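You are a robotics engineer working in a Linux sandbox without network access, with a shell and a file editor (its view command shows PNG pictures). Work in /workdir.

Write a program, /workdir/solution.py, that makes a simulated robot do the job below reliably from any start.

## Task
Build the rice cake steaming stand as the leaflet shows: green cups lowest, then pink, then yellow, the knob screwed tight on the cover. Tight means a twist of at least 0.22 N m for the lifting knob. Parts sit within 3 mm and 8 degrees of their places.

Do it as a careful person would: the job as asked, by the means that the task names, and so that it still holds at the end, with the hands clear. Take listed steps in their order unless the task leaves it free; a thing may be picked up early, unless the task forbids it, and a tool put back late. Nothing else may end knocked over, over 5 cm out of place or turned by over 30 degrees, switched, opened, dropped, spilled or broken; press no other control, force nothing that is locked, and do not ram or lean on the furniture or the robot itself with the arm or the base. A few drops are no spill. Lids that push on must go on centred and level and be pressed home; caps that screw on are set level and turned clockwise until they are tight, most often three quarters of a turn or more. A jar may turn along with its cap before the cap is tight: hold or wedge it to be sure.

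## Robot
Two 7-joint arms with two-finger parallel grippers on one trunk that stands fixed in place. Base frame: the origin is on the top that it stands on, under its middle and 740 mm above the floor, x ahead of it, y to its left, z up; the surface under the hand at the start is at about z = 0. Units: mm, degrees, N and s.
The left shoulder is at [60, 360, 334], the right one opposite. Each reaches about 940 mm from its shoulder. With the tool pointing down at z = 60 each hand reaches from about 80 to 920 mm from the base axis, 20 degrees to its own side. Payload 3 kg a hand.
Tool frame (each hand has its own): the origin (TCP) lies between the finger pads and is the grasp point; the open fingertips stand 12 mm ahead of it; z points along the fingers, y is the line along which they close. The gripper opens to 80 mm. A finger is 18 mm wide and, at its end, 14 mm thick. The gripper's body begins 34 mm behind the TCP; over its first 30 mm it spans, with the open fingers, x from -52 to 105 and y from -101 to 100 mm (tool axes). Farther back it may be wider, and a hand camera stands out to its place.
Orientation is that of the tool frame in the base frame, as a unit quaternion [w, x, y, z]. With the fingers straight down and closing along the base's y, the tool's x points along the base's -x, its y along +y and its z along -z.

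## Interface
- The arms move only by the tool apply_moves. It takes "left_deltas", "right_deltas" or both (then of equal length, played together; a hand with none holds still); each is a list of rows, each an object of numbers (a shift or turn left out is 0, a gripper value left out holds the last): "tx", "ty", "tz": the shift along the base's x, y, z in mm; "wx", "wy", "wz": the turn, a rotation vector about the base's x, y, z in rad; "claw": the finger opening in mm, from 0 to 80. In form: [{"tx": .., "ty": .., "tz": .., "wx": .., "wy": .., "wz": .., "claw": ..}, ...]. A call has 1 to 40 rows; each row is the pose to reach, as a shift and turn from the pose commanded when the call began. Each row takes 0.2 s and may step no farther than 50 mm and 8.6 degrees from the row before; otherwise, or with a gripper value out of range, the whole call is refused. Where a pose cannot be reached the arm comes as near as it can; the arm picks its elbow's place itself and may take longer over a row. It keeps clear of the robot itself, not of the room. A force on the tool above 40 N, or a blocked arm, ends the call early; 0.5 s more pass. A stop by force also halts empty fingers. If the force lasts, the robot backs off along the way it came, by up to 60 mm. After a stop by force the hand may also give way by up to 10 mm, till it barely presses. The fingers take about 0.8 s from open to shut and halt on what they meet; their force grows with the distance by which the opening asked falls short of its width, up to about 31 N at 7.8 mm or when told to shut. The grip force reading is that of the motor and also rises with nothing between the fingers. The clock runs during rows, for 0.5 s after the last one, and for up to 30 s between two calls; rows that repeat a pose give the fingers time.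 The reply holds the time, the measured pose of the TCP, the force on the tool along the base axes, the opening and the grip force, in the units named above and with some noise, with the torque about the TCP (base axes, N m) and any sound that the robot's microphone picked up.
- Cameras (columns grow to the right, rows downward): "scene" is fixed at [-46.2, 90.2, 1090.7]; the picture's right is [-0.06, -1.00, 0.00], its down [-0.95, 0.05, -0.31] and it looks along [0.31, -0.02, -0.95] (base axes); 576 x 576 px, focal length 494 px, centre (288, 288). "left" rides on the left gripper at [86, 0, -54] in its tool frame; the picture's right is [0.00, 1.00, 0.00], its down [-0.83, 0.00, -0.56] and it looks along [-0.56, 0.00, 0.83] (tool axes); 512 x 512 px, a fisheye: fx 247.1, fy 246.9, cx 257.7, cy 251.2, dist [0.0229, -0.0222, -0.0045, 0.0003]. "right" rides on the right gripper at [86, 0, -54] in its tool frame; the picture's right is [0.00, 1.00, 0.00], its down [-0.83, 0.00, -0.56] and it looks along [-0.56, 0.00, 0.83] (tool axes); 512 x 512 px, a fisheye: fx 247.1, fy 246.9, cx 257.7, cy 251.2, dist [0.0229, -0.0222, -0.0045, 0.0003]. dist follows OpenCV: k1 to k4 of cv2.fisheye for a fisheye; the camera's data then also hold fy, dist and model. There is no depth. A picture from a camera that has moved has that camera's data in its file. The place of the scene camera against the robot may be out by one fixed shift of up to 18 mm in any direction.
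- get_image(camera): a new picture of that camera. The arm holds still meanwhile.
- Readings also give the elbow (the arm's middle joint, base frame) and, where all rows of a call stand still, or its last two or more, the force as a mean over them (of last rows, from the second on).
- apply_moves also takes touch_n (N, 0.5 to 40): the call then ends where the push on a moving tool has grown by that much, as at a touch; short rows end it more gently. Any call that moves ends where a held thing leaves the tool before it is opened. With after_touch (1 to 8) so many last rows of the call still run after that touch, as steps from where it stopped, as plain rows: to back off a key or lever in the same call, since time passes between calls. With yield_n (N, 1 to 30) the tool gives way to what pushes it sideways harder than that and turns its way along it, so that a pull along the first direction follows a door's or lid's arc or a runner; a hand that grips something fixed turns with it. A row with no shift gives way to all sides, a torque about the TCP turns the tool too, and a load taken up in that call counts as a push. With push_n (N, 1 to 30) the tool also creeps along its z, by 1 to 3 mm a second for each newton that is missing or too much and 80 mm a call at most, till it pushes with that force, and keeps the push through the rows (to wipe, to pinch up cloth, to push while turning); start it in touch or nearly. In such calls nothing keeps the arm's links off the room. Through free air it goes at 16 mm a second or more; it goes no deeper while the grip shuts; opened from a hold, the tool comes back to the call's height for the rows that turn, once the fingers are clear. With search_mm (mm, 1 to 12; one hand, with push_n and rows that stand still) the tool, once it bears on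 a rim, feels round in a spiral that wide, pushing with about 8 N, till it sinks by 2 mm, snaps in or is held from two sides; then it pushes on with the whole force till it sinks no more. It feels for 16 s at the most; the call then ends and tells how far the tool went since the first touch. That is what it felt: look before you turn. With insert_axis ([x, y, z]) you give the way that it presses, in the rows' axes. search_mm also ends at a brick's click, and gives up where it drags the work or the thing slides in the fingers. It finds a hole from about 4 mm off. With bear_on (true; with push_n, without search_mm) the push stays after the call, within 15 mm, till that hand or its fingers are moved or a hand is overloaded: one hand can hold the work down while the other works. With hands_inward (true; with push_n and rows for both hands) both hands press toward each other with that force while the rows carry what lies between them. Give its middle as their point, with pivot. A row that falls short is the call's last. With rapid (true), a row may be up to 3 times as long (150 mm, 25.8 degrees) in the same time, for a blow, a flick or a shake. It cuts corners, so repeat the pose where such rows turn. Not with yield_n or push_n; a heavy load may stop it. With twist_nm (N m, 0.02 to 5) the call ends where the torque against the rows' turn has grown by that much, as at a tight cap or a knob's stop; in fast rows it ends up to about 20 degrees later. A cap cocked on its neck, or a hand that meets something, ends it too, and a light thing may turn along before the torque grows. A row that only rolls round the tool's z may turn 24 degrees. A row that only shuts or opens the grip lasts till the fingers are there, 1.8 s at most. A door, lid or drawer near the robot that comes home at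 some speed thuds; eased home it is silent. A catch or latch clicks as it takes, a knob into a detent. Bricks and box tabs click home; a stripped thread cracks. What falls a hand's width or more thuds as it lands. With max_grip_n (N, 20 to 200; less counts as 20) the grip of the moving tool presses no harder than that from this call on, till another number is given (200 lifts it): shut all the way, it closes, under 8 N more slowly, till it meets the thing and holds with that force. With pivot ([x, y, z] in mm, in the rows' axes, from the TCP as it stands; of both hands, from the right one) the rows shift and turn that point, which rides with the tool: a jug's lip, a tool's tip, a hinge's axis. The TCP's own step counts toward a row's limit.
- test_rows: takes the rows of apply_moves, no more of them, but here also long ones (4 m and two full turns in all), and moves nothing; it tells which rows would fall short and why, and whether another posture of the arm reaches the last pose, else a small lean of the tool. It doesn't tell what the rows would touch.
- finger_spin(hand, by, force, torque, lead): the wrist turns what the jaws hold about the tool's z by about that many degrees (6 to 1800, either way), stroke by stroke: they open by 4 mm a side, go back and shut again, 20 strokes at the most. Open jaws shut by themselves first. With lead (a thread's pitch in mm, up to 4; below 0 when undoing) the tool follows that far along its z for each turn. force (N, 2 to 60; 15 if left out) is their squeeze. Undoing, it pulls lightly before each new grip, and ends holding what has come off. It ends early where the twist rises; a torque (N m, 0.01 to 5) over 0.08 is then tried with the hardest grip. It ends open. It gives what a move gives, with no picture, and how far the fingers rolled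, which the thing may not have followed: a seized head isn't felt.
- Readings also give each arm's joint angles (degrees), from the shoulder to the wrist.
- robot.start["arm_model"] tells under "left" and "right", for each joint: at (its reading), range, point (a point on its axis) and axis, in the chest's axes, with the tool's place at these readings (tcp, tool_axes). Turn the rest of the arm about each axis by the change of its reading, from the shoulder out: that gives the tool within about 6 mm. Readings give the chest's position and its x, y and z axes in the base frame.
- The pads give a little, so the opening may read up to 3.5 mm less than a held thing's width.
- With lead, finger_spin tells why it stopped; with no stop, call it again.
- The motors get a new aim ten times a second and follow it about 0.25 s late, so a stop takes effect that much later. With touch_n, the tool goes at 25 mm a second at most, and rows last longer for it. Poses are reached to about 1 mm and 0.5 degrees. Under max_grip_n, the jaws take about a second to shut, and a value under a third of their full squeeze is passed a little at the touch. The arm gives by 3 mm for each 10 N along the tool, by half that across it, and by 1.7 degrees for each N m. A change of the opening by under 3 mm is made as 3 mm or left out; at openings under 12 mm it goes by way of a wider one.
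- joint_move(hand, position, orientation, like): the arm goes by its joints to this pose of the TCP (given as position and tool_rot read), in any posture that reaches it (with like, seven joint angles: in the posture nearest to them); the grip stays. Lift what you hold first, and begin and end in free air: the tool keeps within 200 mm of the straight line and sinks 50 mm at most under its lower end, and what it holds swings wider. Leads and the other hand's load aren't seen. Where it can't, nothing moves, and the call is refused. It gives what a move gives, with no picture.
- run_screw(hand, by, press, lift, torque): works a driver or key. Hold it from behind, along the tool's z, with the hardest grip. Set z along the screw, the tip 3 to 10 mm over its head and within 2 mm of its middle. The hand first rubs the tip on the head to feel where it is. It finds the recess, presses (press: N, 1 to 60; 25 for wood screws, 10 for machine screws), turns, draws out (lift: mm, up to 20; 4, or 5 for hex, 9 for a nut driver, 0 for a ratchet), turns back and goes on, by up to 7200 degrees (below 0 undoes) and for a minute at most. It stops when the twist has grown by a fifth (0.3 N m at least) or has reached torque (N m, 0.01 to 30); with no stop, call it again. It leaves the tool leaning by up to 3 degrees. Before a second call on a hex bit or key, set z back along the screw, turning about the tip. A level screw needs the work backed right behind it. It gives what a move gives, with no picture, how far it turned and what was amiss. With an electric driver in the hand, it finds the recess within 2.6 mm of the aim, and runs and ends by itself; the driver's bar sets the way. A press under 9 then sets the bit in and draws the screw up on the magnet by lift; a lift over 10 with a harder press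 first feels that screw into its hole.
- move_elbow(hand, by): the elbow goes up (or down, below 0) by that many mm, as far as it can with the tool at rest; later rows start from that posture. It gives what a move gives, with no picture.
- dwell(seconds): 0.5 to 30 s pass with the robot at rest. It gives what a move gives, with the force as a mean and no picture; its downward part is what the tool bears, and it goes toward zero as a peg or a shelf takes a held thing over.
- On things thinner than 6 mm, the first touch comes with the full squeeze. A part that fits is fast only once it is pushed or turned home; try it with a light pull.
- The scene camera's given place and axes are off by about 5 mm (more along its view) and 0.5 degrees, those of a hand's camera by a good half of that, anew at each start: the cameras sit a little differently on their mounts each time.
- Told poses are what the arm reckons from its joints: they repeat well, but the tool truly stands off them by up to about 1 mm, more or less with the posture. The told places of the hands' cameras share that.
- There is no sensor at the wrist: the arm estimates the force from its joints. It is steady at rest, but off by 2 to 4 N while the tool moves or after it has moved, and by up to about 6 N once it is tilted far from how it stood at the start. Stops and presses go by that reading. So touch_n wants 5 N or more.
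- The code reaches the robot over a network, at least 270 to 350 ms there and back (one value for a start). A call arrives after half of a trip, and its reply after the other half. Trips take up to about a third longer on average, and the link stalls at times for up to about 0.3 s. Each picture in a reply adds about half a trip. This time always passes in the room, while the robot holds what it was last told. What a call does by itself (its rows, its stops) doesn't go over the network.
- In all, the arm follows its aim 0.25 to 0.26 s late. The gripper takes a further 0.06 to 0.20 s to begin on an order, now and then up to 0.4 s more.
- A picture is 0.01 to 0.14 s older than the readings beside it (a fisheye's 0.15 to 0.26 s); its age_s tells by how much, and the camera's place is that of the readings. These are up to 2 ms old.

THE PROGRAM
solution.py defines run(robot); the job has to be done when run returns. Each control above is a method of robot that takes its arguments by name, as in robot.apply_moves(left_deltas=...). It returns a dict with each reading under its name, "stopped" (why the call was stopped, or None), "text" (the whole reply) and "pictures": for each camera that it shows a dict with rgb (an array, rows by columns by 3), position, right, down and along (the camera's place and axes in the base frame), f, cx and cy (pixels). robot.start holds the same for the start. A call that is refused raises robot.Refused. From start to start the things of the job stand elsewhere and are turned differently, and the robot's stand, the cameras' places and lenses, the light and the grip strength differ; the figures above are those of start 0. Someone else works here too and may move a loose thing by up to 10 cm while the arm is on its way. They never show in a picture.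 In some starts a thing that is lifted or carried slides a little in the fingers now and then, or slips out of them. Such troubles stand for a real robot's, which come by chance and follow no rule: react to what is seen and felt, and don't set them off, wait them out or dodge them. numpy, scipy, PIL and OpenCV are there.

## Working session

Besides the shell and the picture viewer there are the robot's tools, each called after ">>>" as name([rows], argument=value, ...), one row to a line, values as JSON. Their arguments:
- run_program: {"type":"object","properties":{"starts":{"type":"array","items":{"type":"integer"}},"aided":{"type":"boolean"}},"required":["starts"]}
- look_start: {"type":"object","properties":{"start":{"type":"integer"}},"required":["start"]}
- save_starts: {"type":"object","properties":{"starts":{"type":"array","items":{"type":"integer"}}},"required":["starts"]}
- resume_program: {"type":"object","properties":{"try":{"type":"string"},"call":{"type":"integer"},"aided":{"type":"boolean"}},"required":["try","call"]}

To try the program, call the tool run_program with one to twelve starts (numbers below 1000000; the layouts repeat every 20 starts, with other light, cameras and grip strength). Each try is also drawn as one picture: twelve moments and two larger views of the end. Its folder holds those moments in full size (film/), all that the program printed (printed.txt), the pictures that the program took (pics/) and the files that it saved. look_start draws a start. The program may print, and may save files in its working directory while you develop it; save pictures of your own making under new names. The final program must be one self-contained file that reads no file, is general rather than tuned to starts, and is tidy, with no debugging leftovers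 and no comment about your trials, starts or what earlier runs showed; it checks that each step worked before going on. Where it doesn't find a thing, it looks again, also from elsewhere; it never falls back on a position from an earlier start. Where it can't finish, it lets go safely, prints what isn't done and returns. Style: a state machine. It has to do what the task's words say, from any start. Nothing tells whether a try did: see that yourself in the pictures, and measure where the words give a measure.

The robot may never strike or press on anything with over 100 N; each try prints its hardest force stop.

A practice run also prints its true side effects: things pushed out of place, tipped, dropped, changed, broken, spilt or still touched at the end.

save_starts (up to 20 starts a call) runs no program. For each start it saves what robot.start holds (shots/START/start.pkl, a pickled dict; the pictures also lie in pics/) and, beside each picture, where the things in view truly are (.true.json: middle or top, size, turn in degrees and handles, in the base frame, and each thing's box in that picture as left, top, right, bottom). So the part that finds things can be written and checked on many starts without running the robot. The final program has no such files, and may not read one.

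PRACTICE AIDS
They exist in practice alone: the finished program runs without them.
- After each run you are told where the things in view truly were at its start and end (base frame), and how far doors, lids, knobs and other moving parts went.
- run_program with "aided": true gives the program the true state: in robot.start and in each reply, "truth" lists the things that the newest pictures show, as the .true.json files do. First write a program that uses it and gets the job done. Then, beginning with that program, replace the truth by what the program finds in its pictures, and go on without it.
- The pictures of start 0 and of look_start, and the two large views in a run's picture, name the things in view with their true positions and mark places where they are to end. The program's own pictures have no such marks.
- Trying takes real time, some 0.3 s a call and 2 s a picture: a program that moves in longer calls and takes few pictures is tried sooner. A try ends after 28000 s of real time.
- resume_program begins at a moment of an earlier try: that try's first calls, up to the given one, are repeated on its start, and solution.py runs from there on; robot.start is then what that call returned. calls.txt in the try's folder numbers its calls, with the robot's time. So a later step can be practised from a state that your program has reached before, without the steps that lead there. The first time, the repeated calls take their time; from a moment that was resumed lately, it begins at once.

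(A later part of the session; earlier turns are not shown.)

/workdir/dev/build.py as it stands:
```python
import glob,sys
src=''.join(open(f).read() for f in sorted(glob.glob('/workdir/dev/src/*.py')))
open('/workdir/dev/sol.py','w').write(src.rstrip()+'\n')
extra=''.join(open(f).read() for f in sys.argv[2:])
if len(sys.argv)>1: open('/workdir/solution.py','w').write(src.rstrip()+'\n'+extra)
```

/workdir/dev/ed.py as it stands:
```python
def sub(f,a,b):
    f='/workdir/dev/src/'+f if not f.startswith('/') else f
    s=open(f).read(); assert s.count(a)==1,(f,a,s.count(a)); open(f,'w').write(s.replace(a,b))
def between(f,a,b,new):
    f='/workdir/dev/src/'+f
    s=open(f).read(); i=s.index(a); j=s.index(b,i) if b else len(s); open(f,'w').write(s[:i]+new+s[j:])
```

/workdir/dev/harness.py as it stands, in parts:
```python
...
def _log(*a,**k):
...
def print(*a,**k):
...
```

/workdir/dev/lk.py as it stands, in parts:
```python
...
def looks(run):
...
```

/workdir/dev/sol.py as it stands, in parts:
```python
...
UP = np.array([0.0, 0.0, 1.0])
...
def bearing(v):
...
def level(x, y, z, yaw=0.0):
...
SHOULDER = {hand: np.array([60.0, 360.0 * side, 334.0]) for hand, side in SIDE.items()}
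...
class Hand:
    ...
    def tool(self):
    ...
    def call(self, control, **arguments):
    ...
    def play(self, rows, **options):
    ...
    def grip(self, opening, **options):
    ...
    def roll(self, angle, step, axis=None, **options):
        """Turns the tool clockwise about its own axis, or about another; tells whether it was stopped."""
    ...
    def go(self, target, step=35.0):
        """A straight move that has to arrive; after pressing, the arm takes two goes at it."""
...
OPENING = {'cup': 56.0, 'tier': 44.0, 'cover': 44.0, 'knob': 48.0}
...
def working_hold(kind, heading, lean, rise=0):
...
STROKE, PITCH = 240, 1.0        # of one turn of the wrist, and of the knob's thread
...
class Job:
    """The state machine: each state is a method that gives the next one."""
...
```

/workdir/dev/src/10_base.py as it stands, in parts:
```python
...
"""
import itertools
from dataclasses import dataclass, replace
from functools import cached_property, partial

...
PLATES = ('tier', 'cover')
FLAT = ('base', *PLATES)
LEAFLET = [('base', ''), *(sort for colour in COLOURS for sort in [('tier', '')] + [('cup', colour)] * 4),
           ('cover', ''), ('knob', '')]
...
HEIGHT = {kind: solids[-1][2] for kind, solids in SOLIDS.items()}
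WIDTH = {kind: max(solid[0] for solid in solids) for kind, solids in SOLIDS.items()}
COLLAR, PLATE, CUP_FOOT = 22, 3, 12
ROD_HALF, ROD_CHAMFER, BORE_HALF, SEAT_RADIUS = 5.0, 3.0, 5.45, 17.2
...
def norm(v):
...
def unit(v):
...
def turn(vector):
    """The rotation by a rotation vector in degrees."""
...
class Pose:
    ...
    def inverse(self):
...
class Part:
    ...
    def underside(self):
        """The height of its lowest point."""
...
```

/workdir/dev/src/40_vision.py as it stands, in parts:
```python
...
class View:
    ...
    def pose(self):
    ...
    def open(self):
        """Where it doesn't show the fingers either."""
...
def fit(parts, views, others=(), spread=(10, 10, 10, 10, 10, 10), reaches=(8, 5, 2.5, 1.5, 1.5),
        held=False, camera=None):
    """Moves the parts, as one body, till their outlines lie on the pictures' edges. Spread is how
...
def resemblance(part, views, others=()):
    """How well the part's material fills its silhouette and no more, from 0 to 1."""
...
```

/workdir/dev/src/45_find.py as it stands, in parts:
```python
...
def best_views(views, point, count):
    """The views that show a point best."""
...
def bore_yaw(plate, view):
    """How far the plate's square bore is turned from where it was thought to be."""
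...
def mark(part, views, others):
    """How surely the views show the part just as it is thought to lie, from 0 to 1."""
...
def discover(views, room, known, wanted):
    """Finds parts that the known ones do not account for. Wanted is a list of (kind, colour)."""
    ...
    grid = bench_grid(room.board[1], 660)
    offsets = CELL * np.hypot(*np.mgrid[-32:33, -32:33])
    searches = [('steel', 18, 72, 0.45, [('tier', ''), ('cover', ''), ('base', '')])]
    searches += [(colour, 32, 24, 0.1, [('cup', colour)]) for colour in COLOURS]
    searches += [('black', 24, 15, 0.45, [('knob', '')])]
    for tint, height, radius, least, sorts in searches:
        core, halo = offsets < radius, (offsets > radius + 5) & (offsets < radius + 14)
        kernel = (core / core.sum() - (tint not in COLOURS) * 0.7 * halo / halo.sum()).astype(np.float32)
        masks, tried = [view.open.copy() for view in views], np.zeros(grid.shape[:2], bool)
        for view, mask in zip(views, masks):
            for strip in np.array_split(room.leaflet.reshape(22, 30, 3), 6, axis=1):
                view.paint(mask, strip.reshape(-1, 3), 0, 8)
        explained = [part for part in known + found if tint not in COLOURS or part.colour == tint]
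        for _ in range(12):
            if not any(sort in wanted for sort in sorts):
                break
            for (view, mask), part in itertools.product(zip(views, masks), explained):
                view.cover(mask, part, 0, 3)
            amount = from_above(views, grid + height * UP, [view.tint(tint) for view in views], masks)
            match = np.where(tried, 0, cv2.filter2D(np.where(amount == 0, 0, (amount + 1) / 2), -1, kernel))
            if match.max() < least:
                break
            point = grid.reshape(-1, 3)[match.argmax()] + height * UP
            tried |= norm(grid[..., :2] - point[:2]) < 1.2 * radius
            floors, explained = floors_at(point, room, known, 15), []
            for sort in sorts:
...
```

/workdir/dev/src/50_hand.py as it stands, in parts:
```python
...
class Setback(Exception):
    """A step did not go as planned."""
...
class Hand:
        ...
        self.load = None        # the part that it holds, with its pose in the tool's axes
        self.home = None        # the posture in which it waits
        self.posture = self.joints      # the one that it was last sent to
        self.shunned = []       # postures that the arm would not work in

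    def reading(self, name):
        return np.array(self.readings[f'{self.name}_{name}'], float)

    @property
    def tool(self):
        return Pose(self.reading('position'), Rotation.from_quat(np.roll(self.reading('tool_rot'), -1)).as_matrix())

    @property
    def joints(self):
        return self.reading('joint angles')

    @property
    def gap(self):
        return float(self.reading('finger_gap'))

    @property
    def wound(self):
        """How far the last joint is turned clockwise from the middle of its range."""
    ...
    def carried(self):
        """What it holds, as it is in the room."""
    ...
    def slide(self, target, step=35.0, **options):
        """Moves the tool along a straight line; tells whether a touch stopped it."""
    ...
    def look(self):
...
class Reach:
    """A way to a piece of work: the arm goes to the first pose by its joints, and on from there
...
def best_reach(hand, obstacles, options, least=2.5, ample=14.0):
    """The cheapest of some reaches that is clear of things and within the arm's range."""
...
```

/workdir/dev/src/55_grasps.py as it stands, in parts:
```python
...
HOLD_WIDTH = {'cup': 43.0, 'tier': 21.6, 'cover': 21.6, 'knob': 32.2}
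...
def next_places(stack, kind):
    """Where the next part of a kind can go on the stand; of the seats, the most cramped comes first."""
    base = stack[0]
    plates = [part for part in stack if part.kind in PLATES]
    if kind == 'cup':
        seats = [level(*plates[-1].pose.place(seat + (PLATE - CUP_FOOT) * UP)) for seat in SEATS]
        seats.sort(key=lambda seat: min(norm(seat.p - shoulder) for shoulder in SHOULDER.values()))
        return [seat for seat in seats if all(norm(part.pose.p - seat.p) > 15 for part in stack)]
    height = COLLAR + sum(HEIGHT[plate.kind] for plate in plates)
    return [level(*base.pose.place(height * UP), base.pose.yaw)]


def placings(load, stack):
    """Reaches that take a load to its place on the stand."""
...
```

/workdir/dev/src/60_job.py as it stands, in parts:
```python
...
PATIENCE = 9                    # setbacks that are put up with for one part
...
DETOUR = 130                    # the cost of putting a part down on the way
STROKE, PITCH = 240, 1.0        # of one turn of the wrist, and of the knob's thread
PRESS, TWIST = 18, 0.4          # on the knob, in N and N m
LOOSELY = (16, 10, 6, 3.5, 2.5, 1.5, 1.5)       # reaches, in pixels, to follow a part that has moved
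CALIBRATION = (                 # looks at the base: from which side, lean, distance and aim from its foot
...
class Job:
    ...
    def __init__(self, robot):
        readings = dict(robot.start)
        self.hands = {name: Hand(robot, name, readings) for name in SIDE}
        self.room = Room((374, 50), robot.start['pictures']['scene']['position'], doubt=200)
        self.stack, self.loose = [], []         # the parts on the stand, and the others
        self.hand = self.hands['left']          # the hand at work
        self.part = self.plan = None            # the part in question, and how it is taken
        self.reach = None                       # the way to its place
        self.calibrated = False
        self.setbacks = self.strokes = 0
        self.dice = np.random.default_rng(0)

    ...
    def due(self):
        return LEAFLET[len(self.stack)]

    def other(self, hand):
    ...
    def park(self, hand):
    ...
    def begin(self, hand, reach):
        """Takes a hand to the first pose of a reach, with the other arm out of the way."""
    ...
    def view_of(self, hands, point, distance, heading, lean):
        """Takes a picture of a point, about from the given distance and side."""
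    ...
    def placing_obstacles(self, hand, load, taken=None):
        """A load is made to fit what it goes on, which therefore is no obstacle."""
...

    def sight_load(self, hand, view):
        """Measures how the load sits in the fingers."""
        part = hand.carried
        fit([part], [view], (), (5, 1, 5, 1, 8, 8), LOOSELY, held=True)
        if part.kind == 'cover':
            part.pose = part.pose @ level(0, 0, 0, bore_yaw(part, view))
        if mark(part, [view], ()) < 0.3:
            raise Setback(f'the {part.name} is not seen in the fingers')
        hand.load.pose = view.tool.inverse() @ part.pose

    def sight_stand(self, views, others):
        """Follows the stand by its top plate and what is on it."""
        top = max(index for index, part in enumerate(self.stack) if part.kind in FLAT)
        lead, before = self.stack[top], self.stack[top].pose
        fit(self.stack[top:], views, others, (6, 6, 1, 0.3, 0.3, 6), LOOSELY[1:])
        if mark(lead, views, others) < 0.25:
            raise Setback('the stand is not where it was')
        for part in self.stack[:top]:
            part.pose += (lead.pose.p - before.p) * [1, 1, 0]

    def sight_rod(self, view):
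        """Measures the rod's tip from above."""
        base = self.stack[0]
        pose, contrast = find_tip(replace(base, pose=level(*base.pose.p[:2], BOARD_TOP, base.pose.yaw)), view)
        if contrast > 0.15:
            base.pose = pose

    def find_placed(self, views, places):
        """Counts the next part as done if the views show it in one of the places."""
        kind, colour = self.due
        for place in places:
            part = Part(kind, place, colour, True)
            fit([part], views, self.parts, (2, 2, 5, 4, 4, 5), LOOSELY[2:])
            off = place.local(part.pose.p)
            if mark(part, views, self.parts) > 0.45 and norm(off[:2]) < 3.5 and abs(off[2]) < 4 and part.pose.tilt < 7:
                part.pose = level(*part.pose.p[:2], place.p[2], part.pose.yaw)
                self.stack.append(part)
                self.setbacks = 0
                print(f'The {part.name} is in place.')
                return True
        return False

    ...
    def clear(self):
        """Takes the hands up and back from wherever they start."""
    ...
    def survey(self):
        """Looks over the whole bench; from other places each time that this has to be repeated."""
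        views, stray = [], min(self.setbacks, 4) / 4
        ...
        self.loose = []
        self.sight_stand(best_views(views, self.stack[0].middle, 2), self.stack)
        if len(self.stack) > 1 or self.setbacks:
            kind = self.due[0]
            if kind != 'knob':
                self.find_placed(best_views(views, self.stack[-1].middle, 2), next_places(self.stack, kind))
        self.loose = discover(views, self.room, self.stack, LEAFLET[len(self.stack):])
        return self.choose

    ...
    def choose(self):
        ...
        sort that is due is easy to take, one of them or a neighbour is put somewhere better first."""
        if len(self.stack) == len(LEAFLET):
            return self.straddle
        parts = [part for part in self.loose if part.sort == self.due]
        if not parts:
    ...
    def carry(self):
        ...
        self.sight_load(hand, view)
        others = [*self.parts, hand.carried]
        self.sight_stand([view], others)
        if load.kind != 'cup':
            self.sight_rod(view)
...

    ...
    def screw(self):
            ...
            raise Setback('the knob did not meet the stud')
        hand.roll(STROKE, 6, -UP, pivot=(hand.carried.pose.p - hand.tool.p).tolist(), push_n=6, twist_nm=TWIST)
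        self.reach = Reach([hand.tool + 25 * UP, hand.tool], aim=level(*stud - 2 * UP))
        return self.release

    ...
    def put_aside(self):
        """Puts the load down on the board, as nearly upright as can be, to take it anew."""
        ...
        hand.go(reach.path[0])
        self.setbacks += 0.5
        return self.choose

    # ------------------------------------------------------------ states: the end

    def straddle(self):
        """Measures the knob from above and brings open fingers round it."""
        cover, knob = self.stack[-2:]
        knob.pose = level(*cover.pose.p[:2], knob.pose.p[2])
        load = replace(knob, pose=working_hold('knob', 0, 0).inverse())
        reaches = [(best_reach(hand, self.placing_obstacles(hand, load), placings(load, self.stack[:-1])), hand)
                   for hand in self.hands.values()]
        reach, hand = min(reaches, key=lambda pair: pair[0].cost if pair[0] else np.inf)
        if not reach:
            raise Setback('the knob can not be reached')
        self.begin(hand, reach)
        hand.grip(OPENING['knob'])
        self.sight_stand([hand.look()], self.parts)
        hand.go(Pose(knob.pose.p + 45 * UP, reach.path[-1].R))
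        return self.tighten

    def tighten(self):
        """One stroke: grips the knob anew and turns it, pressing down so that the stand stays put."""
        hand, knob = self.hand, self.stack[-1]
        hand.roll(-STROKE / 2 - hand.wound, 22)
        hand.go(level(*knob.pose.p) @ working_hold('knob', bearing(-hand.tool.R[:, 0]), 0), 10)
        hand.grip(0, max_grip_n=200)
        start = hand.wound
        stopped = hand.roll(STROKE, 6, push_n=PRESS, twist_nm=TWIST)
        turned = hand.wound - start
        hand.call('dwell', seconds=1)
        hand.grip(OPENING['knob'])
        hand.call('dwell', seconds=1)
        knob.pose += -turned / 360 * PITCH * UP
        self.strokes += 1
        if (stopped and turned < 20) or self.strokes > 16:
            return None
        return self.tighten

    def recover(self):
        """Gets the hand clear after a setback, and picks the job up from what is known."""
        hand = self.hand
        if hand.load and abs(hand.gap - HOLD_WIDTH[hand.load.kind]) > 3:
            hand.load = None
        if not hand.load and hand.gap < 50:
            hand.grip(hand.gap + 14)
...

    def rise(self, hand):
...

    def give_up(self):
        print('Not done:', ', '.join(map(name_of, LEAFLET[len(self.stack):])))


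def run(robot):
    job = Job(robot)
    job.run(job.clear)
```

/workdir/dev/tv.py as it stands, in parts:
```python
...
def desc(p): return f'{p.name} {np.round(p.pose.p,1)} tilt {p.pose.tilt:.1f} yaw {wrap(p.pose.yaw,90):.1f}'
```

View /tmp/a.png

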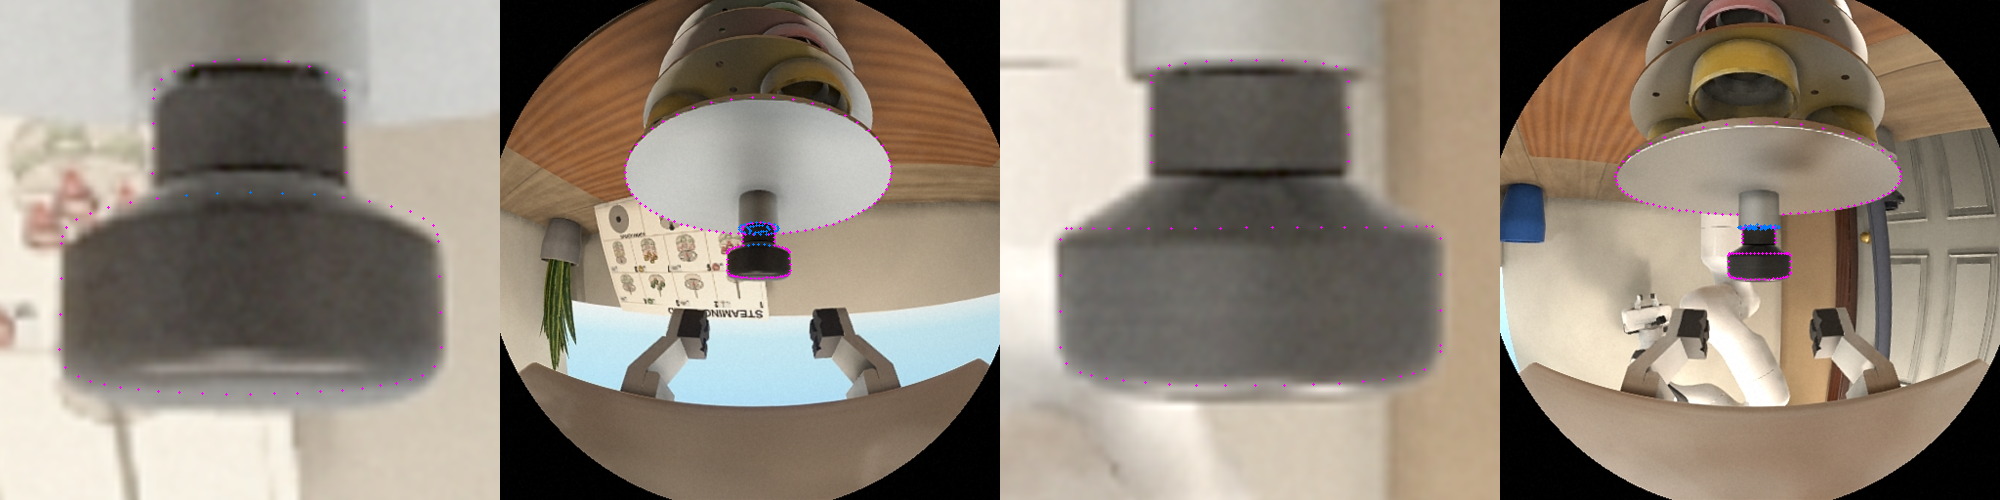

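```bash
cd /workdir/dev; cat > exp2.py <<'E'

def _tighten(self):
    hand, knob = self.hand, self.stack[-1]
    def yaw():
        r=hand.robot.get_image(camera=hand.name)
        _log('   yaw',[(x['name'][:4],x['yaw']) for x in r['truth'] if 'cup' not in x['name']])
    for press,steps in ((18,(0.1,2,2,2,4,4,8)),(8,(4,8)),(28,(4,8))):
        hand.roll(-STROKE / 2 - hand.wound, 22)
        hand.go(level(*knob.pose.p) @ working_hold('knob', bearing(-hand.tool.R[:, 0]), 0), 10)
        yaw()
        hand.grip(0, max_grip_n=200)
        hand.play([{}]*8,push_n=press)
        for a in steps:
            hand.roll(a, 1, push_n=press)
            hand.call('dwell', seconds=0.6)
        yaw()
        hand.grip(OPENING['knob'])
        hand.call('dwell', seconds=1)
    hand.go(hand.tool+40*UP)
Job.tighten=_tighten
E
echo "021_start19 tighten" > resume.txt; python3 build.py x harness.py exp2.py
```

```text
(no output)
```

>>> resume_program(try="021_start19", call=495, aided=true)

```text
start 19: the program ran to its end; ended at 1041 s after 48 calls; force stops 0; side effects: none; picture: runs/022_start19/film.png
truly, at the start (base frame, mm): steaming tier middle [255.0, 378.0, 35.0], turned -122.0 degrees; green cake cup middle [433.0, -127.0, 29.0], turned -173.0 degrees; green cake cup middle [231.0, -178.0, 29.0], turned -15.0 degrees; green cake cup middle [497.0, -356.0, 29.0], turned 75.0 degrees; green cake cup middle [285.0, -419.0, 29.0], turned -90.0 degrees; steaming tier middle [507.0, 328.0, 36.0], turned -152.0 degrees; pink cake cup middle [400.0, -191.0, 29.0], turned 173.0 degrees; pink cake cup middle [200.0, -467.0, 16.0], turned 179.0 degrees; pink cake cup middle [425.0, -493.0, 15.0], turned 146.0 degrees; pink cake cup middle [361.0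, -270.0, 29.0], turned 129.0 degrees; steaming tier middle [205.0, 158.0, 35.0], turned -108.0 degrees; yellow cake cup middle [248.0, -351.0, 29.0], turned -131.0 degrees; yellow cake cup middle [455.0, -419.0, 29.0], turned -90.0 degrees; yellow cake cup middle [357.0, -413.0, 29.0], turned 58.0 degrees; yellow cake cup middle [432.0, -324.0, 29.0], turned 17.0 degrees; drip cover middle [514.0, 101.0, 25.0], turned 89.0 degrees
truly, at the end (base frame, mm): steaming tier middle [306.0, -48.0, 146.0], turned -90.0 degrees; green cake cup middle [340.0, -80.0, 42.0], turned -146.0 degrees; green cake cup middle [275.0, -84.0, 42.0], turned 44.0 degrees; steaming tier middle [306.0, -48.0, 102.0], turned -178.0 degrees; pink cake cup middle [273.0, -82.0, 86.0], turned 72.0 degrees; pink cake cup middle [340.0, -80.0, 86.0], turned 87.0 degrees; steaming tier middle [306.0, -49.0, 58.0], turned -176.0 degrees; yellow cake cup middle [339.0, -81.0, 130.0], turned 134.0 degrees; yellow cake cup middle [271.0, -81.0, 130.0], turned -79.0 degrees; drip cover middle [306.0, -49.0, 179.0], turned 90.0 degrees; lifting knob middle [306.0, -49.0, 203.0], turned 131.0 degrees; stand foot middle [306.0, -49.0, 106.0], turned -90.0 degrees; steaming board middle [375.0, -50.0, 7.0], turned -90.0 degrees
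calls 547 clock 1041.2 real 241 cpu 1 step 18
```

```bash
cd /workdir/dev; W=330 ./lg 022_start19 | sed -E 's/\[[-0-9]+(,[-0-9]+){5},([-0-9]+)\]/q7=\2/' | cut -c1-200
```

```text
500 974s apply r {'wx': -0.03,'wy': -0.03,'wz': 2.86} -> [306.1,-48.2,210.5] q7=-158 g 48.2 F [-0.2,-1.5,-0.2] T -0.18
501 975s apply r {'tx': -0.78,'ty': -1.36,'tz': 0.86,'wx': -0.01,'wy': 0.01} -> [305.9,-49.4,211.3] q7=-158 g 48.2 F [-0.2,-1.5,0.6] T -0.07
502 look right
   yaw [('stea',-89.0),('stea',-177.0),('stea',-176.0),('drip',91.0),('lift',143.0),('stan',-89.0),('stea',-90.0)]
503 977s apply r {'claw': 0.0} -> [305.3,-49.7,211.2] q7=-158 g 32.3 F [-1.4,-0.2,-0.7] T -0.12
504 979s apply r {} -> [305.4,-49.5,211.2] q7=-158 g 32.3 F [-6.4,-6.9,20.2] T -0.18
505 980s apply r {} -> [305.4,-49.5,211.2] q7=-158 g 32.3 F [-4.9,-6.0,17.6] T -0.16
506 982s dwell r {'seconds': 0.6} -> [305.4,-49.5,211.2] q7=-158 g 32.3 F [-4.6,-6.1,17.7] T -0.14
507 983s apply r {'wz': -0.03} -> [305.6,-49.3,210.9] q7=-156 g 32.2 F [-4.5,-5.4,16.9] T 0.14
508 984s dwell r {'seconds': 0.6} -> [305.6,-49.3,210.9] q7=-156 g 32.2 F [-4.5,-5.2,16.9] T 0.05
509 986s apply r {'wz': -0.03} -> [305.8,-49.2,210.6] q7=-154 g 32.2 F [-3.5,-3.7,15.4] T 0.21
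510 987s dwell r {'seconds': 0.6} -> [305.8,-49.2,210.6] q7=-154 g 32.2 F [-3.9,-3.3,15.7] T 0.06
511 988s apply r {'wz': -0.03} -> [306.1,-49.0,210.3] q7=-152 g 32.2 F [-3.5,-3.8,18.4] T 0.21
512 990s dwell r {'seconds': 0.6} -> [306.1,-49.0,210.3] q7=-152 g 32.2 F [-3.7,-3.8,18.6] T 0.13
513 991s apply r {'wz': -0.07} -> [306.4,-49.1,209.8] q7=-148 g 32.3 F [-3.3,-4.7,18.5] T 0.14
514 993s dwell r {'seconds': 0.6} -> [306.4,-49.1,209.8] q7=-148 g 32.3 F [-3.7,-4.9,19.0] T 0.1
515 994s apply r {'wz': -0.07} -> [306.7,-49.0,209.3] q7=-145 g 32.3 F [-4.1,-4.4,16.7] T 0.16
516 996s dwell r {'seconds': 0.6} -> [306.6,-48.9,209.3] q7=-144 g 32.2 F [-4.3,-4.5,17.0] T 0.0
517 998s apply r {'wz': -0.14} -> [307.0,-48.7,208.2] q7=-137 g 32.3 F [2.5,-4.0,16.2] T 0.24
518 1000s dwell r {'seconds': 0.6} -> [307.0,-48.7,208.2] q7=-137 g 32.3 F [2.3,-4.0,16.6] T 0.18
519 look right
   yaw [('stea',-90.0),('stea',-178.0),('stea',-176.0),('drip',91.0),('lift',138.0),('stan',-90.0),('stea',-90.0)]
520 1002s apply r {'claw': 48.0} -> [307.0,-48.7,208.1] q7=-137 g 48.2 F [0.5,-3.0,1.2] T 0.0
521 1004s dwell r {'seconds': 1} -> [307.0,-48.7,208.1] q7=-137 g 48.2 F [0.5,-3.1,1.2] T -0.01
522 1005s apply r {'wz': 0.49} -> [305.4,-50.1,200.8] q7=-164 g 48.2 F [-0.5,-3.4,-0.8] T -0.11
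523 1006s apply r {'tx': -0.08,'ty': 0.54,'tz': 10.56} -> [305.7,-49.6,211.7] q7=-164 g 48.2 F [-0.6,0.0,-0.3] T -0.14
524 look right
   yaw [('stea',-90.0),('stea',-178.0),('stea',-176.0),('drip',91.0),('lift',138.0),('stan',-90.0),('stea',-90.0)]
525 1008s apply r {'claw': 0.0} -> [305.6,-49.4,211.4] q7=-163 g 32.4 F [-0.6,0.0,-0.2] T -0.2
526 1011s apply r {} -> [305.6,-49.4,211.4] q7=-163 g 32.3 F [-2.5,-2.5,7.1] T -0.23
527 1012s apply r {'wz': -0.07} -> [305.6,-49.3,211.3] q7=-161 g 32.3 F [-2.2,-5.4,7.3] T 0.33
528 1014s dwell r {'seconds': 0.6} -> [305.6,-49.3,211.3] q7=-160 g 32.3 F [-2.3,-5.0,7.0] T 0.11
529 1016s apply r {'wz': -0.14} -> [306.0,-49.3,210.9] q7=-153 g 32.3 F [-0.1,-1.5,6.3] T 0.26
530 1017s dwell r {'seconds': 0.6} -> [306.0,-49.3,210.9] q7=-153 g 32.3 F [-0.6,-1.5,6.6] T 0.17
531 look right
   yaw [('stea',-90.0),('stea',-178.0),('stea',-176.0),('drip',91.0),('lift',132.0),('stan',-90.0),('stea',-90.0)]
532 1020s apply r {'claw': 48.0} -> [306.0,-49.3,210.8] q7=-153 g 48.2 F [0.0,-1.8,0.4] T -0.17
533 1022s dwell r {'seconds': 1} -> [306.0,-49.3,210.8] q7=-153 g 48.2 F [0.1,-1.8,0.4] T -0.17
534 1023s apply r {'wz': 0.21} -> [305.7,-49.7,207.9] q7=-164 g 48.2 F [1.2,-0.8,-0.2] T -0.06
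535 1024s apply r {'tx': -0.38,'ty': 0.14,'tz': 3.46} -> [305.7,-49.7,210.9] q7=-164 g 48.2 F [1.5,-0.5,-0.4] T -0.16
536 look right
   yaw [('stea',-90.0),('stea',-178.0),('stea',-176.0),('drip',91.0),('lift',132.0),('stan',-90.0),('stea',-90.0)]
537 1026s apply r {'claw': 0.0} -> [305.3,-49.7,210.8] q7=-164 g 32.2 F [-2.2,-2.7,0.5] T -0.13
538 1028s apply r {} -> [305.4,-48.9,210.3] q7=-164 g 32.3 F [-8.0,-12.4,27.3] T -0.12
539 1030s apply r {'wz': -0.07} -> [306.2,-48.7,208.9] q7=-161 g 32.3 F [-5.5,-8.3,25.6] T 0.13
540 1031s dwell r {'seconds': 0.6} -> [306.2,-48.7,208.8] q7=-160 g 32.3 F [-3.7,-9.2,25.9] T 0.05
541 1033s apply r {'wz': -0.14} -> [307.1,-48.3,206.4] q7=-153 g 32.4 F [-0.7,-5.5,26.2] T 0.37
542 1035s dwell r {'seconds': 0.6} -> [307.1,-48.3,206.4] q7=-153 g 32.4 F [-0.8,-5.6,26.2] T 0.22
543 look right
   yaw [('stea',-90.0),('stea',-178.0),('stea',-176.0),('drip',90.0),('lift',131.0),('stan',-90.0),('stea',-90.0)]
544 1037s apply r {'claw': 48.0} -> [307.1,-48.3,206.4] q7=-153 g 48.4 F [0.4,-1.3,1.2] T -0.02
545 1039s dwell r {'seconds': 1} -> [307.1,-48.3,206.4] q7=-153 g 48.4 F [0.3,-1.3,1.2] T -0.02
546 1040s apply r {'tz': 40.0} -> [305.1,-49.6,235.0] q7=-152 g 48.4 F [-1.3,-2.8,0.4] T -0.22
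547 1041s apply r {'tx': 2.0,'ty': 1.3,'tz': 11.4,'wy': -0.01,'wz': 0.01} -> [307.0,-48.7,246.9] q7=-153 g 48.4 F [-0.6,-0.8,-0.5] T -0.08
```

```bash
cd /workdir/dev; python3 - <<'E'
from ed import *
J='60_job.py'
sub(J,"""STROKE, PITCH = 240, 1.0        # of one turn of the wrist, and of the knob's thread
PRESS, TWIST = 18, 0.4          # on the knob, in N and N m
""","""STROKE, LAST_BIT = 220, 20      # of one turn of the wrist: till the twist grows, and on against it
PRESS = 10                      # on the knob, so that the stand does not turn along
TWIST, TIGHT = 0.3, 0.22        # N m that end a stroke, and that the knob has to bear
""")
sub(J,"""        self.setbacks = self.strokes = 0
""","""        self.twists = []                        # that the knob bore, stroke by stroke
        self.setbacks = 0
""")
between(J,"    def sight_load(","    def sight_rod(",'''    def sight_load(self, hand, view):
        """Measures how the load sits in the fingers. One picture tells little about depth, so a
        small part that shows where it should is taken not to have slid."""
        part, expected = hand.carried, hand.carried
        fit([part], [view], (), (5, 1, 5, 1, 8, 8), LOOSELY, held=True)
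        if part.kind == 'cover':
            part.pose = part.pose @ level(0, 0, 0, bore_yaw(part, view))
        if mark(part, [view], ()) < 0.3:
            raise Setback(f'the {part.name} is not seen in the fingers')
        shift, sight = part.middle - expected.middle, unit(expected.middle - view.pose.p)
        if part.kind not in PLATES and norm(np.cross(shift, sight)) < 1.2:
            part.pose += -np.clip(shift @ sight, -3, 3) * sight
        hand.load.pose = view.tool.inverse() @ part.pose

    def sight_stand(self, views, others, shift=0):
        """Follows the stand by its top plate and what is on it; tells whether it was found."""
        top = max(index for index, part in enumerate(self.stack) if part.kind in FLAT)
        before = [part.pose for part in self.stack]
        for part in self.stack:
            part.pose += shift
        fit(self.stack[top:], views, others, (6, 6, 1, 0.3, 0.3, 6), LOOSELY[1:])
        found = mark(self.stack[top], views, others) > 0.25
        moved = (self.stack[top].pose.p - before[top].p) * [1, 1, 0] * found
        for part, pose in zip(self.stack[:top] if found else self.stack, before):
            part.pose = pose + moved
        return found

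    def seek_stand(self, views):
        """Looks for the stand where it was and, if it has been moved, round about."""
        lead = [part for part in self.stack if part.kind in FLAT][-1]
        views = best_views(views, lead.middle, 2)
        if not self.sight_stand(views, self.stack):
            shifts = sorted(np.mgrid[-120:121:12, -120:121:12, 0:1].reshape(3, -1).T,
                            key=lambda shift: -resemblance(replace(lead, pose=lead.pose + shift), views))
            if not any(self.sight_stand(views, self.stack, shift) for shift in shifts[:12]):
                raise Setback('the stand is not in sight')

''')
sub(J,"""            if mark(part, views, self.parts) > 0.45 and norm(off[:2]) < 3.5 and abs(off[2]) < 4 and part.pose.tilt < 7:
""","""            if (mark(part, views, self.parts) > 0.45 and part.pose.tilt < 7
                    and norm(off[:2]) < 3.5 and abs(off[2]) < 4 + (kind == 'knob') * THREAD / 2):
""")
sub(J,"""        self.sight_stand(best_views(views, self.stack[0].middle, 2), self.stack)
        if len(self.stack) > 1 or self.setbacks:
            kind = self.due[0]
            if kind != 'knob':
                self.find_placed(best_views(views, self.stack[-1].middle, 2), next_places(self.stack, kind))
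""","""        self.seek_stand(views)
        if self.due:
            self.find_placed(best_views(views, self.stack[-1].middle, 2), next_places(self.stack, self.due[0]))
""")
sub(J,"""        return LEAFLET[len(self.stack)]
""","""        return next(iter(LEAFLET[len(self.stack):]), None)
""")
sub(J,"""        if len(self.stack) == len(LEAFLET):
            return self.straddle""","""        if not self.due:
            return self.straddle""")
sub(J,"""        others = [*self.parts, hand.carried]
        self.sight_stand([view], others)
""","""        if not self.sight_stand([view], [*self.parts, hand.carried]):
            return self.put_aside
""")
sub(J,"""        hand.roll(STROKE, 6, -UP, pivot=(hand.carried.pose.p - hand.tool.p).tolist(), push_n=6, twist_nm=TWIST)
        self.reach = Reach([hand.tool + 25 * UP, hand.tool], aim=level(*stud - 2 * UP))
""","""        hand.roll(STROKE + LAST_BIT, 6, -UP, pivot=(hand.carried.pose.p - hand.tool.p).tolist(), push_n=6)
        self.reach.path = [hand.tool + 25 * UP, hand.tool]
""")
between(J,"    def straddle(","    def recover(",'''    def straddle(self):
        """Measures the stand from above and brings open fingers over the knob."""
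        cover, knob = self.stack[-2:]
        knob.pose = level(*cover.pose.p[:2], knob.pose.p[2])
        load = replace(knob, pose=working_hold('knob', 0, 0).inverse())
        reaches = [(best_reach(hand, self.placing_obstacles(hand, load), placings(load, self.stack[:-1])), hand)
                   for hand in self.hands.values()]
        reach, hand = min(reaches, key=lambda pair: pair[0].cost - 40 * (pair[1] is self.hand) if pair[0] else np.inf)
        if not reach:
            raise Setback('the knob can not be reached')
        self.begin(hand, reach)
        hand.grip(OPENING['knob'])
        if not self.sight_stand([hand.look()], self.parts):
            raise Setback('the stand is not where it was')
        hand.go(Pose(knob.pose.p + 50 * UP, reach.path[-1].R))
        self.twists = []
        return self.tighten

    def tighten(self):
        """One stroke: takes the knob anew and turns it. The twist that it bears in the end is
        what the wrist is relieved of when the fingers open."""
        hand, knob = self.hand, self.stack[-1]
        hand.roll(-STROKE / 2 - hand.wound, 22)
        hand.go(level(*knob.pose.p) @ working_hold('knob', bearing(-hand.tool.R[:, 0]), 0), 10)
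        hand.grip(0, max_grip_n=200)
        if abs(hand.gap - HOLD_WIDTH['knob']) > 3:
            self.stack.pop()
            raise Setback('the fingers missed the knob')
        hand.roll(STROKE, 6, push_n=PRESS, twist_nm=TWIST)
        hand.roll(LAST_BIT, 2, push_n=PRESS)
        twist = hand.twist
        hand.grip(OPENING['knob'])
        self.twists.append(twist - hand.twist)
        if sum(twist >= TIGHT for twist in self.twists[-3:]) > 1:
            return self.review
        if len(self.twists) > 25:
            self.setbacks += PATIENCE / 2
            raise Setback('the knob does not get tight')
        return self.tighten

    def review(self):
        """Looks from the side whether the knob has come down on the cover."""
        hand, cover, knob = self.hand, self.stack[-2], replace(self.stack[-1])
        hand.go(hand.tool + 50 * UP)
        view = self.view_of([hand, self.other(hand)], knob.middle, 150, bearing(knob.middle - SHOULDER[hand.name]), 30)
        knob.pose = cover.pose + HEIGHT['cover'] * UP
        fit([knob], [view], (), (1, 1, 5, 0.5, 0.5, 0.1), LOOSELY[1:])
        if mark(knob, [view], ()) < 0.45 or knob.pose.p[2] > cover.pose.p[2] + HEIGHT['cover'] + 3:
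            self.setbacks += PATIENCE / 4
            raise Setback('the knob is not down on the cover')
        print(f'The knob is tight: it bore {max(self.twists[-3:]):.2f} N m.')
        return self.finish

    def finish(self):
        for hand in (self.hand, self.other(self.hand)):
            with suppress(Setback):
                self.park(hand)

    # ------------------------------------------------------------ states: setbacks

''')
between(J,"    def give_up(","def run(robot)",'''    def give_up(self):
        """Sets down what is held, on a free place or else on what is below, and stands clear."""
        hand = self.hand
        with suppress(Setback):
            if self.recover() == self.carry:
                self.put_aside()
        with suppress(Setback):
            if hand.load:
                hand.slide(hand.tool + -hand.carried.underside() * UP, 5, touch_n=6)
                hand.grip(OPENING[hand.load.kind])
                hand.load = None
                self.rise(hand)
        print('Not done:', ', '.join([*map(name_of, LEAFLET[len(self.stack):]), 'tightening the knob']))
        self.finish()


''')
sub('10_base.py',"import itertools\n","import itertools\nfrom contextlib import suppress\n")
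sub('10_base.py',"COLLAR, PLATE, CUP_FOOT = 22, 3, 12","COLLAR, PLATE, CUP_FOOT, THREAD = 22, 3, 12, 7")
sub('55_grasps.py',"""    height = COLLAR + sum(HEIGHT[plate.kind] for plate in plates)
""","""    height = COLLAR + sum(HEIGHT[plate.kind] for plate in plates) + (kind == 'knob') * THREAD / 2
""")
sub('50_hand.py','''    @property
    def wound(self):''','''    @property
    def twist(self):
        """The torque against a clockwise turn."""
        return -self.reading('wrist_torque') @ self.tool.axis

    @property
    def wound(self):''')
sub('45_find.py',"""        masks, tried = [view.open.copy() for view in views], np.zeros(grid.shape[:2], bool)
""","""        masks = [view.open.copy() for view in views]
        tried = np.min([norm((grid - shoulder)[..., :2]) for shoulder in SHOULDER.values()], axis=0) < 125
""")
sub('45_find.py',"view.cover(mask, part, 0, 3)","view.cover(mask, part, int(tint == 'black' and part.kind == 'cover'), 3)")
E
python3 build.py; cat > /tmp/k5.py <<'E'
import sys; sys.path.insert(0,'/workdir/dev')
from lk import *
import time
for run in ('018_start19','019_start19'):
    L=looks(run); S=[v for v in L if v.state=='survey']
    for i in range(0,len(S)-3,4):
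        V=S[i:i+4]; job=V[-1].job; job.loose=[]; t=time.time()
        job.seek_stand(V)
        r=job.find_placed(best_views(V,job.stack[-1].middle,2),next_places(job.stack,'knob'))
        if r: job.stack.pop()
        F=discover(V,job.room,job.stack,[('knob','')])
        print(run,i,r,[desc(p)+f' {mark(p,best_views(V,p.middle,3),job.stack):.2f}' for p in F],f'{time.time()-t:.1f}')
        if i==0:
            for p in job.stack: p.pose+=np.array([50,-70,0])
            t=time.time(); job.seek_stand(V); print('   reseek',desc(job.stack[0]),desc(job.stack[-1]),f'{time.time()-t:.1f}')
E
python3 /tmp/k5.py
```

```text
The knob is in place.
018_start19 0 True [] 1.8
   reseek base [306.2 -49.8  14. ] tilt 0.0 yaw 2.9 cover [306.2 -50.  167.5] tilt 0.1 yaw -0.9 0.5
The knob is in place.
018_start19 4 True [] 3.4
The knob is in place.
018_start19 8 True [] 3.3
The knob is in place.
018_start19 12 True [] 0.2
The knob is in place.
018_start19 16 True [] 0.7
The knob is in place.
018_start19 20 True [] 2.3
The knob is in place.
018_start19 24 True [] 4.1
The knob is in place.
018_start19 28 True [] 5.5
The knob is in place.
018_start19 32 True [] 1.4
019_start19 0 False [] 2.3
   reseek base [305.6 -49.7  14. ] tilt 0.0 yaw 2.4 cover [305.6 -49.9 167.5] tilt 0.2 yaw 0.6 0.5
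019_start19 4 False [] 3.4
019_start19 8 False [] 2.9
019_start19 12 False [] 2.9
019_start19 16 False [] 1.8
019_start19 20 False [] 1.1
019_start19 24 False ['knob [368.8 -59.1 198.9] tilt 178.7 yaw -27.7 0.74'] 1.8
019_start19 28 False ['knob [368.6 -57.5 197. ] tilt 178.0 yaw 40.8 0.70'] 1.6
019_start19 32 False [] 0.6
```

```bash
cd /workdir/dev; python3 - <<'E'
from ed import *
J='60_job.py'
sub(J,"""        if not self.sight_stand([view], [*self.parts, hand.carried]):
            return self.put_aside
""","""        if not self.sight_stand([view], [*self.parts, hand.carried]):
            self.plan.direct = False
            raise Setback('the stand is not where it was')
""")
sub(J,"""        self.setbacks += 0.5
        return self.choose
""","""        self.setbacks += 0.5
        return self.survey if self.setbacks > 1 else self.choose
""")
E
echo "013_start19 choose" > resume.txt; python3 build.py x harness.py
```

```text
(no output)
```

>>> resume_program(try="013_start19", call=402, aided=true)

```text
start 19: the program ran to its end; ended at 1000 s after 109 calls; force stops 0; side effects: none; picture: runs/023_start19/film.png
truly, at the start (base frame, mm): steaming tier middle [255.0, 378.0, 35.0], turned -122.0 degrees; green cake cup middle [433.0, -127.0, 29.0], turned -173.0 degrees; green cake cup middle [231.0, -178.0, 29.0], turned -15.0 degrees; green cake cup middle [497.0, -356.0, 29.0], turned 75.0 degrees; green cake cup middle [285.0, -419.0, 29.0], turned -90.0 degrees; steaming tier middle [507.0, 328.0, 36.0], turned -152.0 degrees; pink cake cup middle [400.0, -191.0, 29.0], turned 173.0 degrees; pink cake cup middle [200.0, -467.0, 16.0], turned 179.0 degrees; pink cake cup middle [425.0, -493.0, 15.0], turned 146.0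 degrees; pink cake cup middle [361.0, -270.0, 29.0], turned 129.0 degrees; steaming tier middle [205.0, 158.0, 35.0], turned -108.0 degrees; yellow cake cup middle [248.0, -351.0, 29.0], turned -131.0 degrees; yellow cake cup middle [455.0, -419.0, 29.0], turned -90.0 degrees; yellow cake cup middle [357.0, -413.0, 29.0], turned 58.0 degrees; yellow cake cup middle [432.0, -324.0, 29.0], turned 17.0 degrees; drip cover middle [514.0, 101.0, 25.0], turned 89.0 degrees
truly, at the end (base frame, mm): steaming tier middle [306.0, -50.0, 146.0], turned -91.0 degrees; green cake cup middle [340.0, -82.0, 42.0], turned -146.0 degrees; green cake cup middle [274.0, -85.0, 42.0], turned 44.0 degrees; steaming tier middle [306.0, -50.0, 102.0], turned -178.0 degrees; pink cake cup middle [273.0, -84.0, 86.0], turned 72.0 degrees; pink cake cup middle [340.0, -82.0, 86.0], turned 86.0 degrees; steaming tier middle [305.0, -50.0, 58.0], turned -176.0 degrees; yellow cake cup middle [338.0, -85.0, 130.0], turned 122.0 degrees; yellow cake cup middle [271.0, -84.0, 130.0], turned -78.0 degrees; drip cover middle [306.0, -50.0, 179.0], turned 91.0 degrees; lifting knob middle [306.0, -50.0, 203.0], turned 129.0 degrees
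calls 515 clock 999.5 real 876 cpu 4 step 18
```

```bash
cd /workdir/dev; W=330 ./lg 023_start19 24 | grep -v "joint\|'claw': 0\|^--- tig" | sed -E 's/\[[-0-9]+(,[-0-9]+){5},([-0-9]+)\]/q7=\2/; s/\(right hand\).*//' | grep -v "'tz'\|'wz': [0-9]" | cut -c1-200
```

```text
423 look right
    load knob [0.4,-0.2,21.4] t179.3 y28.0 rod base [305.7,-49.7,14.0] t0.0 y1.4 top cover [305.7,-50.0,167.8] t0.1 y0.9
--- screw @423 step 17
429 776s apply r {'wz': -4.19} -> [306.1,-50.3,216.5] q7=80 g 32.3 F [-3.7,-7.3,6.3] T -0.21
--- release @429 step 17
430 778s apply r {'claw': 48.0} -> [306.1,-50.5,216.4] q7=80 g 48.2 F [-0.2,-2.5,-0.9] T -0.21
432 look right
    mark[find_placed] 0.85 knob [304.6,-49.7,195.9] t0.3 y1.4
    knob [304.6,-49.7,193.5] t0.0 y1.4
--- choose @432 step 18
--- straddle @432 step 18
435 783s apply r {'claw': 48.0} -> [385.5,-93.1,234.3] q7=64 g 48.2 F [0.6,-1.0,0.9] T -0.18
436 look right
441 800s apply r {'wx': 0.02,'wy': -0.01,'wz': -3.84} -> [305.2,-49.4,213.9] q7=68 g 32.2 F [-6.0,-0.3,11.1] T -0.06
442 803s apply r {'wz': -0.35} -> [305.9,-48.3,213.7] q7=87 g 32.2 F [-6.6,2.8,12.7] T -0.15
443 805s apply r {'claw': 48.0} -> [305.8,-48.0,213.6] q7=88 g 48.2 F [-1.2,-2.4,0.3] T -0.09
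447 817s apply r {'wx': -0.01,'wy': 0.01,'wz': -3.84} -> [306.6,-48.3,214.2] q7=-74 g 32.3 F [-1.0,-1.5,0.8] T -0.02 stopped in row 14 
448 820s apply r {'wz': -0.35} -> [306.9,-48.1,214.1] q7=-55 g 32.3 F [-1.9,-6.9,11.0] T -0.05
449 822s apply r {'claw': 48.0} -> [306.8,-48.2,214.0] q7=-55 g 48.2 F [0.1,-3.4,0.7] T -0.08
453 828s apply r {'wy': 0.01,'wz': -3.84} -> [305.7,-48.9,214.1] q7=-124 g 32.2 F [-1.1,-1.8,0.3] T -0.29 stopped in row 6 
454 831s apply r {'wz': -0.35} -> [305.8,-48.4,214.1] q7=-104 g 32.2 F [-1.8,-5.0,10.4] T -0.09
455 833s apply r {'claw': 48.0} -> [305.8,-48.5,214.0] q7=-104 g 48.2 F [0.0,-1.6,0.0] T -0.11
459 846s apply r {'wz': -3.84} -> [308.2,-49.2,213.6] q7=57 g 32.2 F [3.6,-0.2,10.0] T -0.1
460 849s apply r {'wz': -0.35} -> [308.0,-49.5,213.5] q7=76 g 32.2 F [1.0,-2.3,9.6] T -0.16
461 851s apply r {'claw': 48.0} -> [308.0,-49.6,213.4] q7=76 g 48.2 F [-0.7,-1.1,0.0] T -0.19
465 866s apply r {'wx': 0.01,'wz': -3.84} -> [307.8,-48.4,214.6] q7=-4 g 32.3 F [0.4,-1.2,-0.2] T -0.06 stopped in row 26 
466 869s apply r {'wx': 0.01,'wz': -0.35} -> [308.0,-48.7,214.4] q7=15 g 32.3 F [-2.7,-4.7,9.1] T -0.12
467 870s apply r {'claw': 48.0} -> [308.0,-48.7,214.3] q7=15 g 48.2 F [-0.5,-2.2,0.8] T -0.14
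471 884s apply r {'wy': -0.01,'wz': -3.84} -> [307.9,-49.6,213.7] q7=62 g 32.2 F [4.8,-0.3,9.5] T -0.12
472 887s apply r {'wz': -0.35} -> [308.0,-49.9,213.5] q7=80 g 32.2 F [4.5,-5.1,9.7] T -0.15
473 888s apply r {'claw': 48.0} -> [308.1,-50.0,213.5] q7=80 g 48.2 F [0.1,-2.6,0.0] T -0.18
477 906s apply r {'wx': 0.02,'wz': -3.84} -> [307.5,-49.6,214.4] q7=66 g 32.4 F [2.0,-3.3,9.2] T -0.29
478 908s apply r {'wx': 0.01,'wz': -0.35} -> [307.3,-49.8,214.3] q7=85 g 32.4 F [2.4,-0.7,7.9] T -0.17
479 910s apply r {'claw': 48.0} -> [307.4,-49.9,214.2] q7=85 g 48.4 F [0.1,-1.2,0.8] T -0.2
483 924s apply r {'wx': 0.01,'wy': -0.02,'wz': -3.84} -> [307.8,-49.7,214.0] q7=66 g 32.4 F [2.0,-2.0,10.1] T -0.07
484 927s apply r {'wz': -0.35} -> [307.6,-49.9,213.9] q7=85 g 32.4 F [2.5,-1.2,7.4] T -0.14
485 928s apply r {'claw': 48.0} -> [307.6,-50.0,213.8] q7=85 g 48.4 F [0.4,-1.2,-0.2] T -0.16
489 944s apply r {'wy': -0.02,'wz': -3.84} -> [307.9,-50.2,214.1] q7=66 g 32.3 F [7.4,-3.0,11.4] T -0.13
490 946s apply r {'wz': -0.35} -> [308.0,-50.6,213.9] q7=84 g 32.3 F [3.7,-5.2,12.3] T -0.1
491 948s apply r {'claw': 48.0} -> [308.0,-50.6,213.8] q7=84 g 48.2 F [-1.6,-1.7,-0.3] T -0.1
495 964s apply r {'wx': -0.03,'wz': -3.84} -> [308.0,-48.6,214.0] q7=-2 g 32.4 F [-1.3,-0.1,-1.9] T -0.13 stopped in row 26 
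496 967s apply r {'wz': -0.35} -> [308.2,-49.0,213.9] q7=17 g 32.4 F [1.3,-6.9,8.8] T 0.01
497 969s apply r {'claw': 48.0} -> [308.2,-49.0,213.8] q7=17 g 48.4 F [2.3,-4.2,0.4] T -0.13
501 975s apply r {'wx': 0.02,'wy': 0.01,'wz': -3.84} -> [306.5,-49.9,214.5] q7=-138 g 32.3 F [1.2,-1.8,-2.0] T -0.29 stopped in row 3 
502 978s apply r {'wz': -0.35} -> [306.3,-49.4,214.5] q7=-120 g 32.3 F [-0.7,-4.6,9.7] T 0.38
503 980s apply r {'claw': 48.0} -> [306.3,-49.5,214.4] q7=-120 g 48.2 F [0.9,-1.0,-0.1] T -0.04
507 985s apply r {'wx': -0.02,'wy': -0.01,'wz': -3.84} -> [306.1,-50.8,215.1] q7=-153 g 32.3 F [-0.5,-4.6,-0.4] T -0.53 stopped in row 2 
508 988s apply r {'wz': -0.35} -> [307.2,-49.8,214.2] q7=-135 g 32.3 F [1.0,-6.2,11.1] T 0.3
509 989s apply r {'claw': 48.0} -> [307.2,-49.9,214.2] q7=-135 g 48.2 F [-0.2,-2.9,-0.5] T -0.12
--- review @509 step 18
513 look right
    mark[review] 0.79 knob [306.1,-50.3,191.1] t0.2 y0.9
--- finish @513 step 18
```

```bash
cd /workdir/dev; python3 - <<'E'
from ed import *
J='60_job.py'
sub(J,"hand.roll(STROKE, 6, push_n=PRESS, twist_nm=TWIST)","hand.roll(STROKE, 11, push_n=PRESS, twist_nm=TWIST)")
E
python3 build.py x harness.py
```

```text
(no output)
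```

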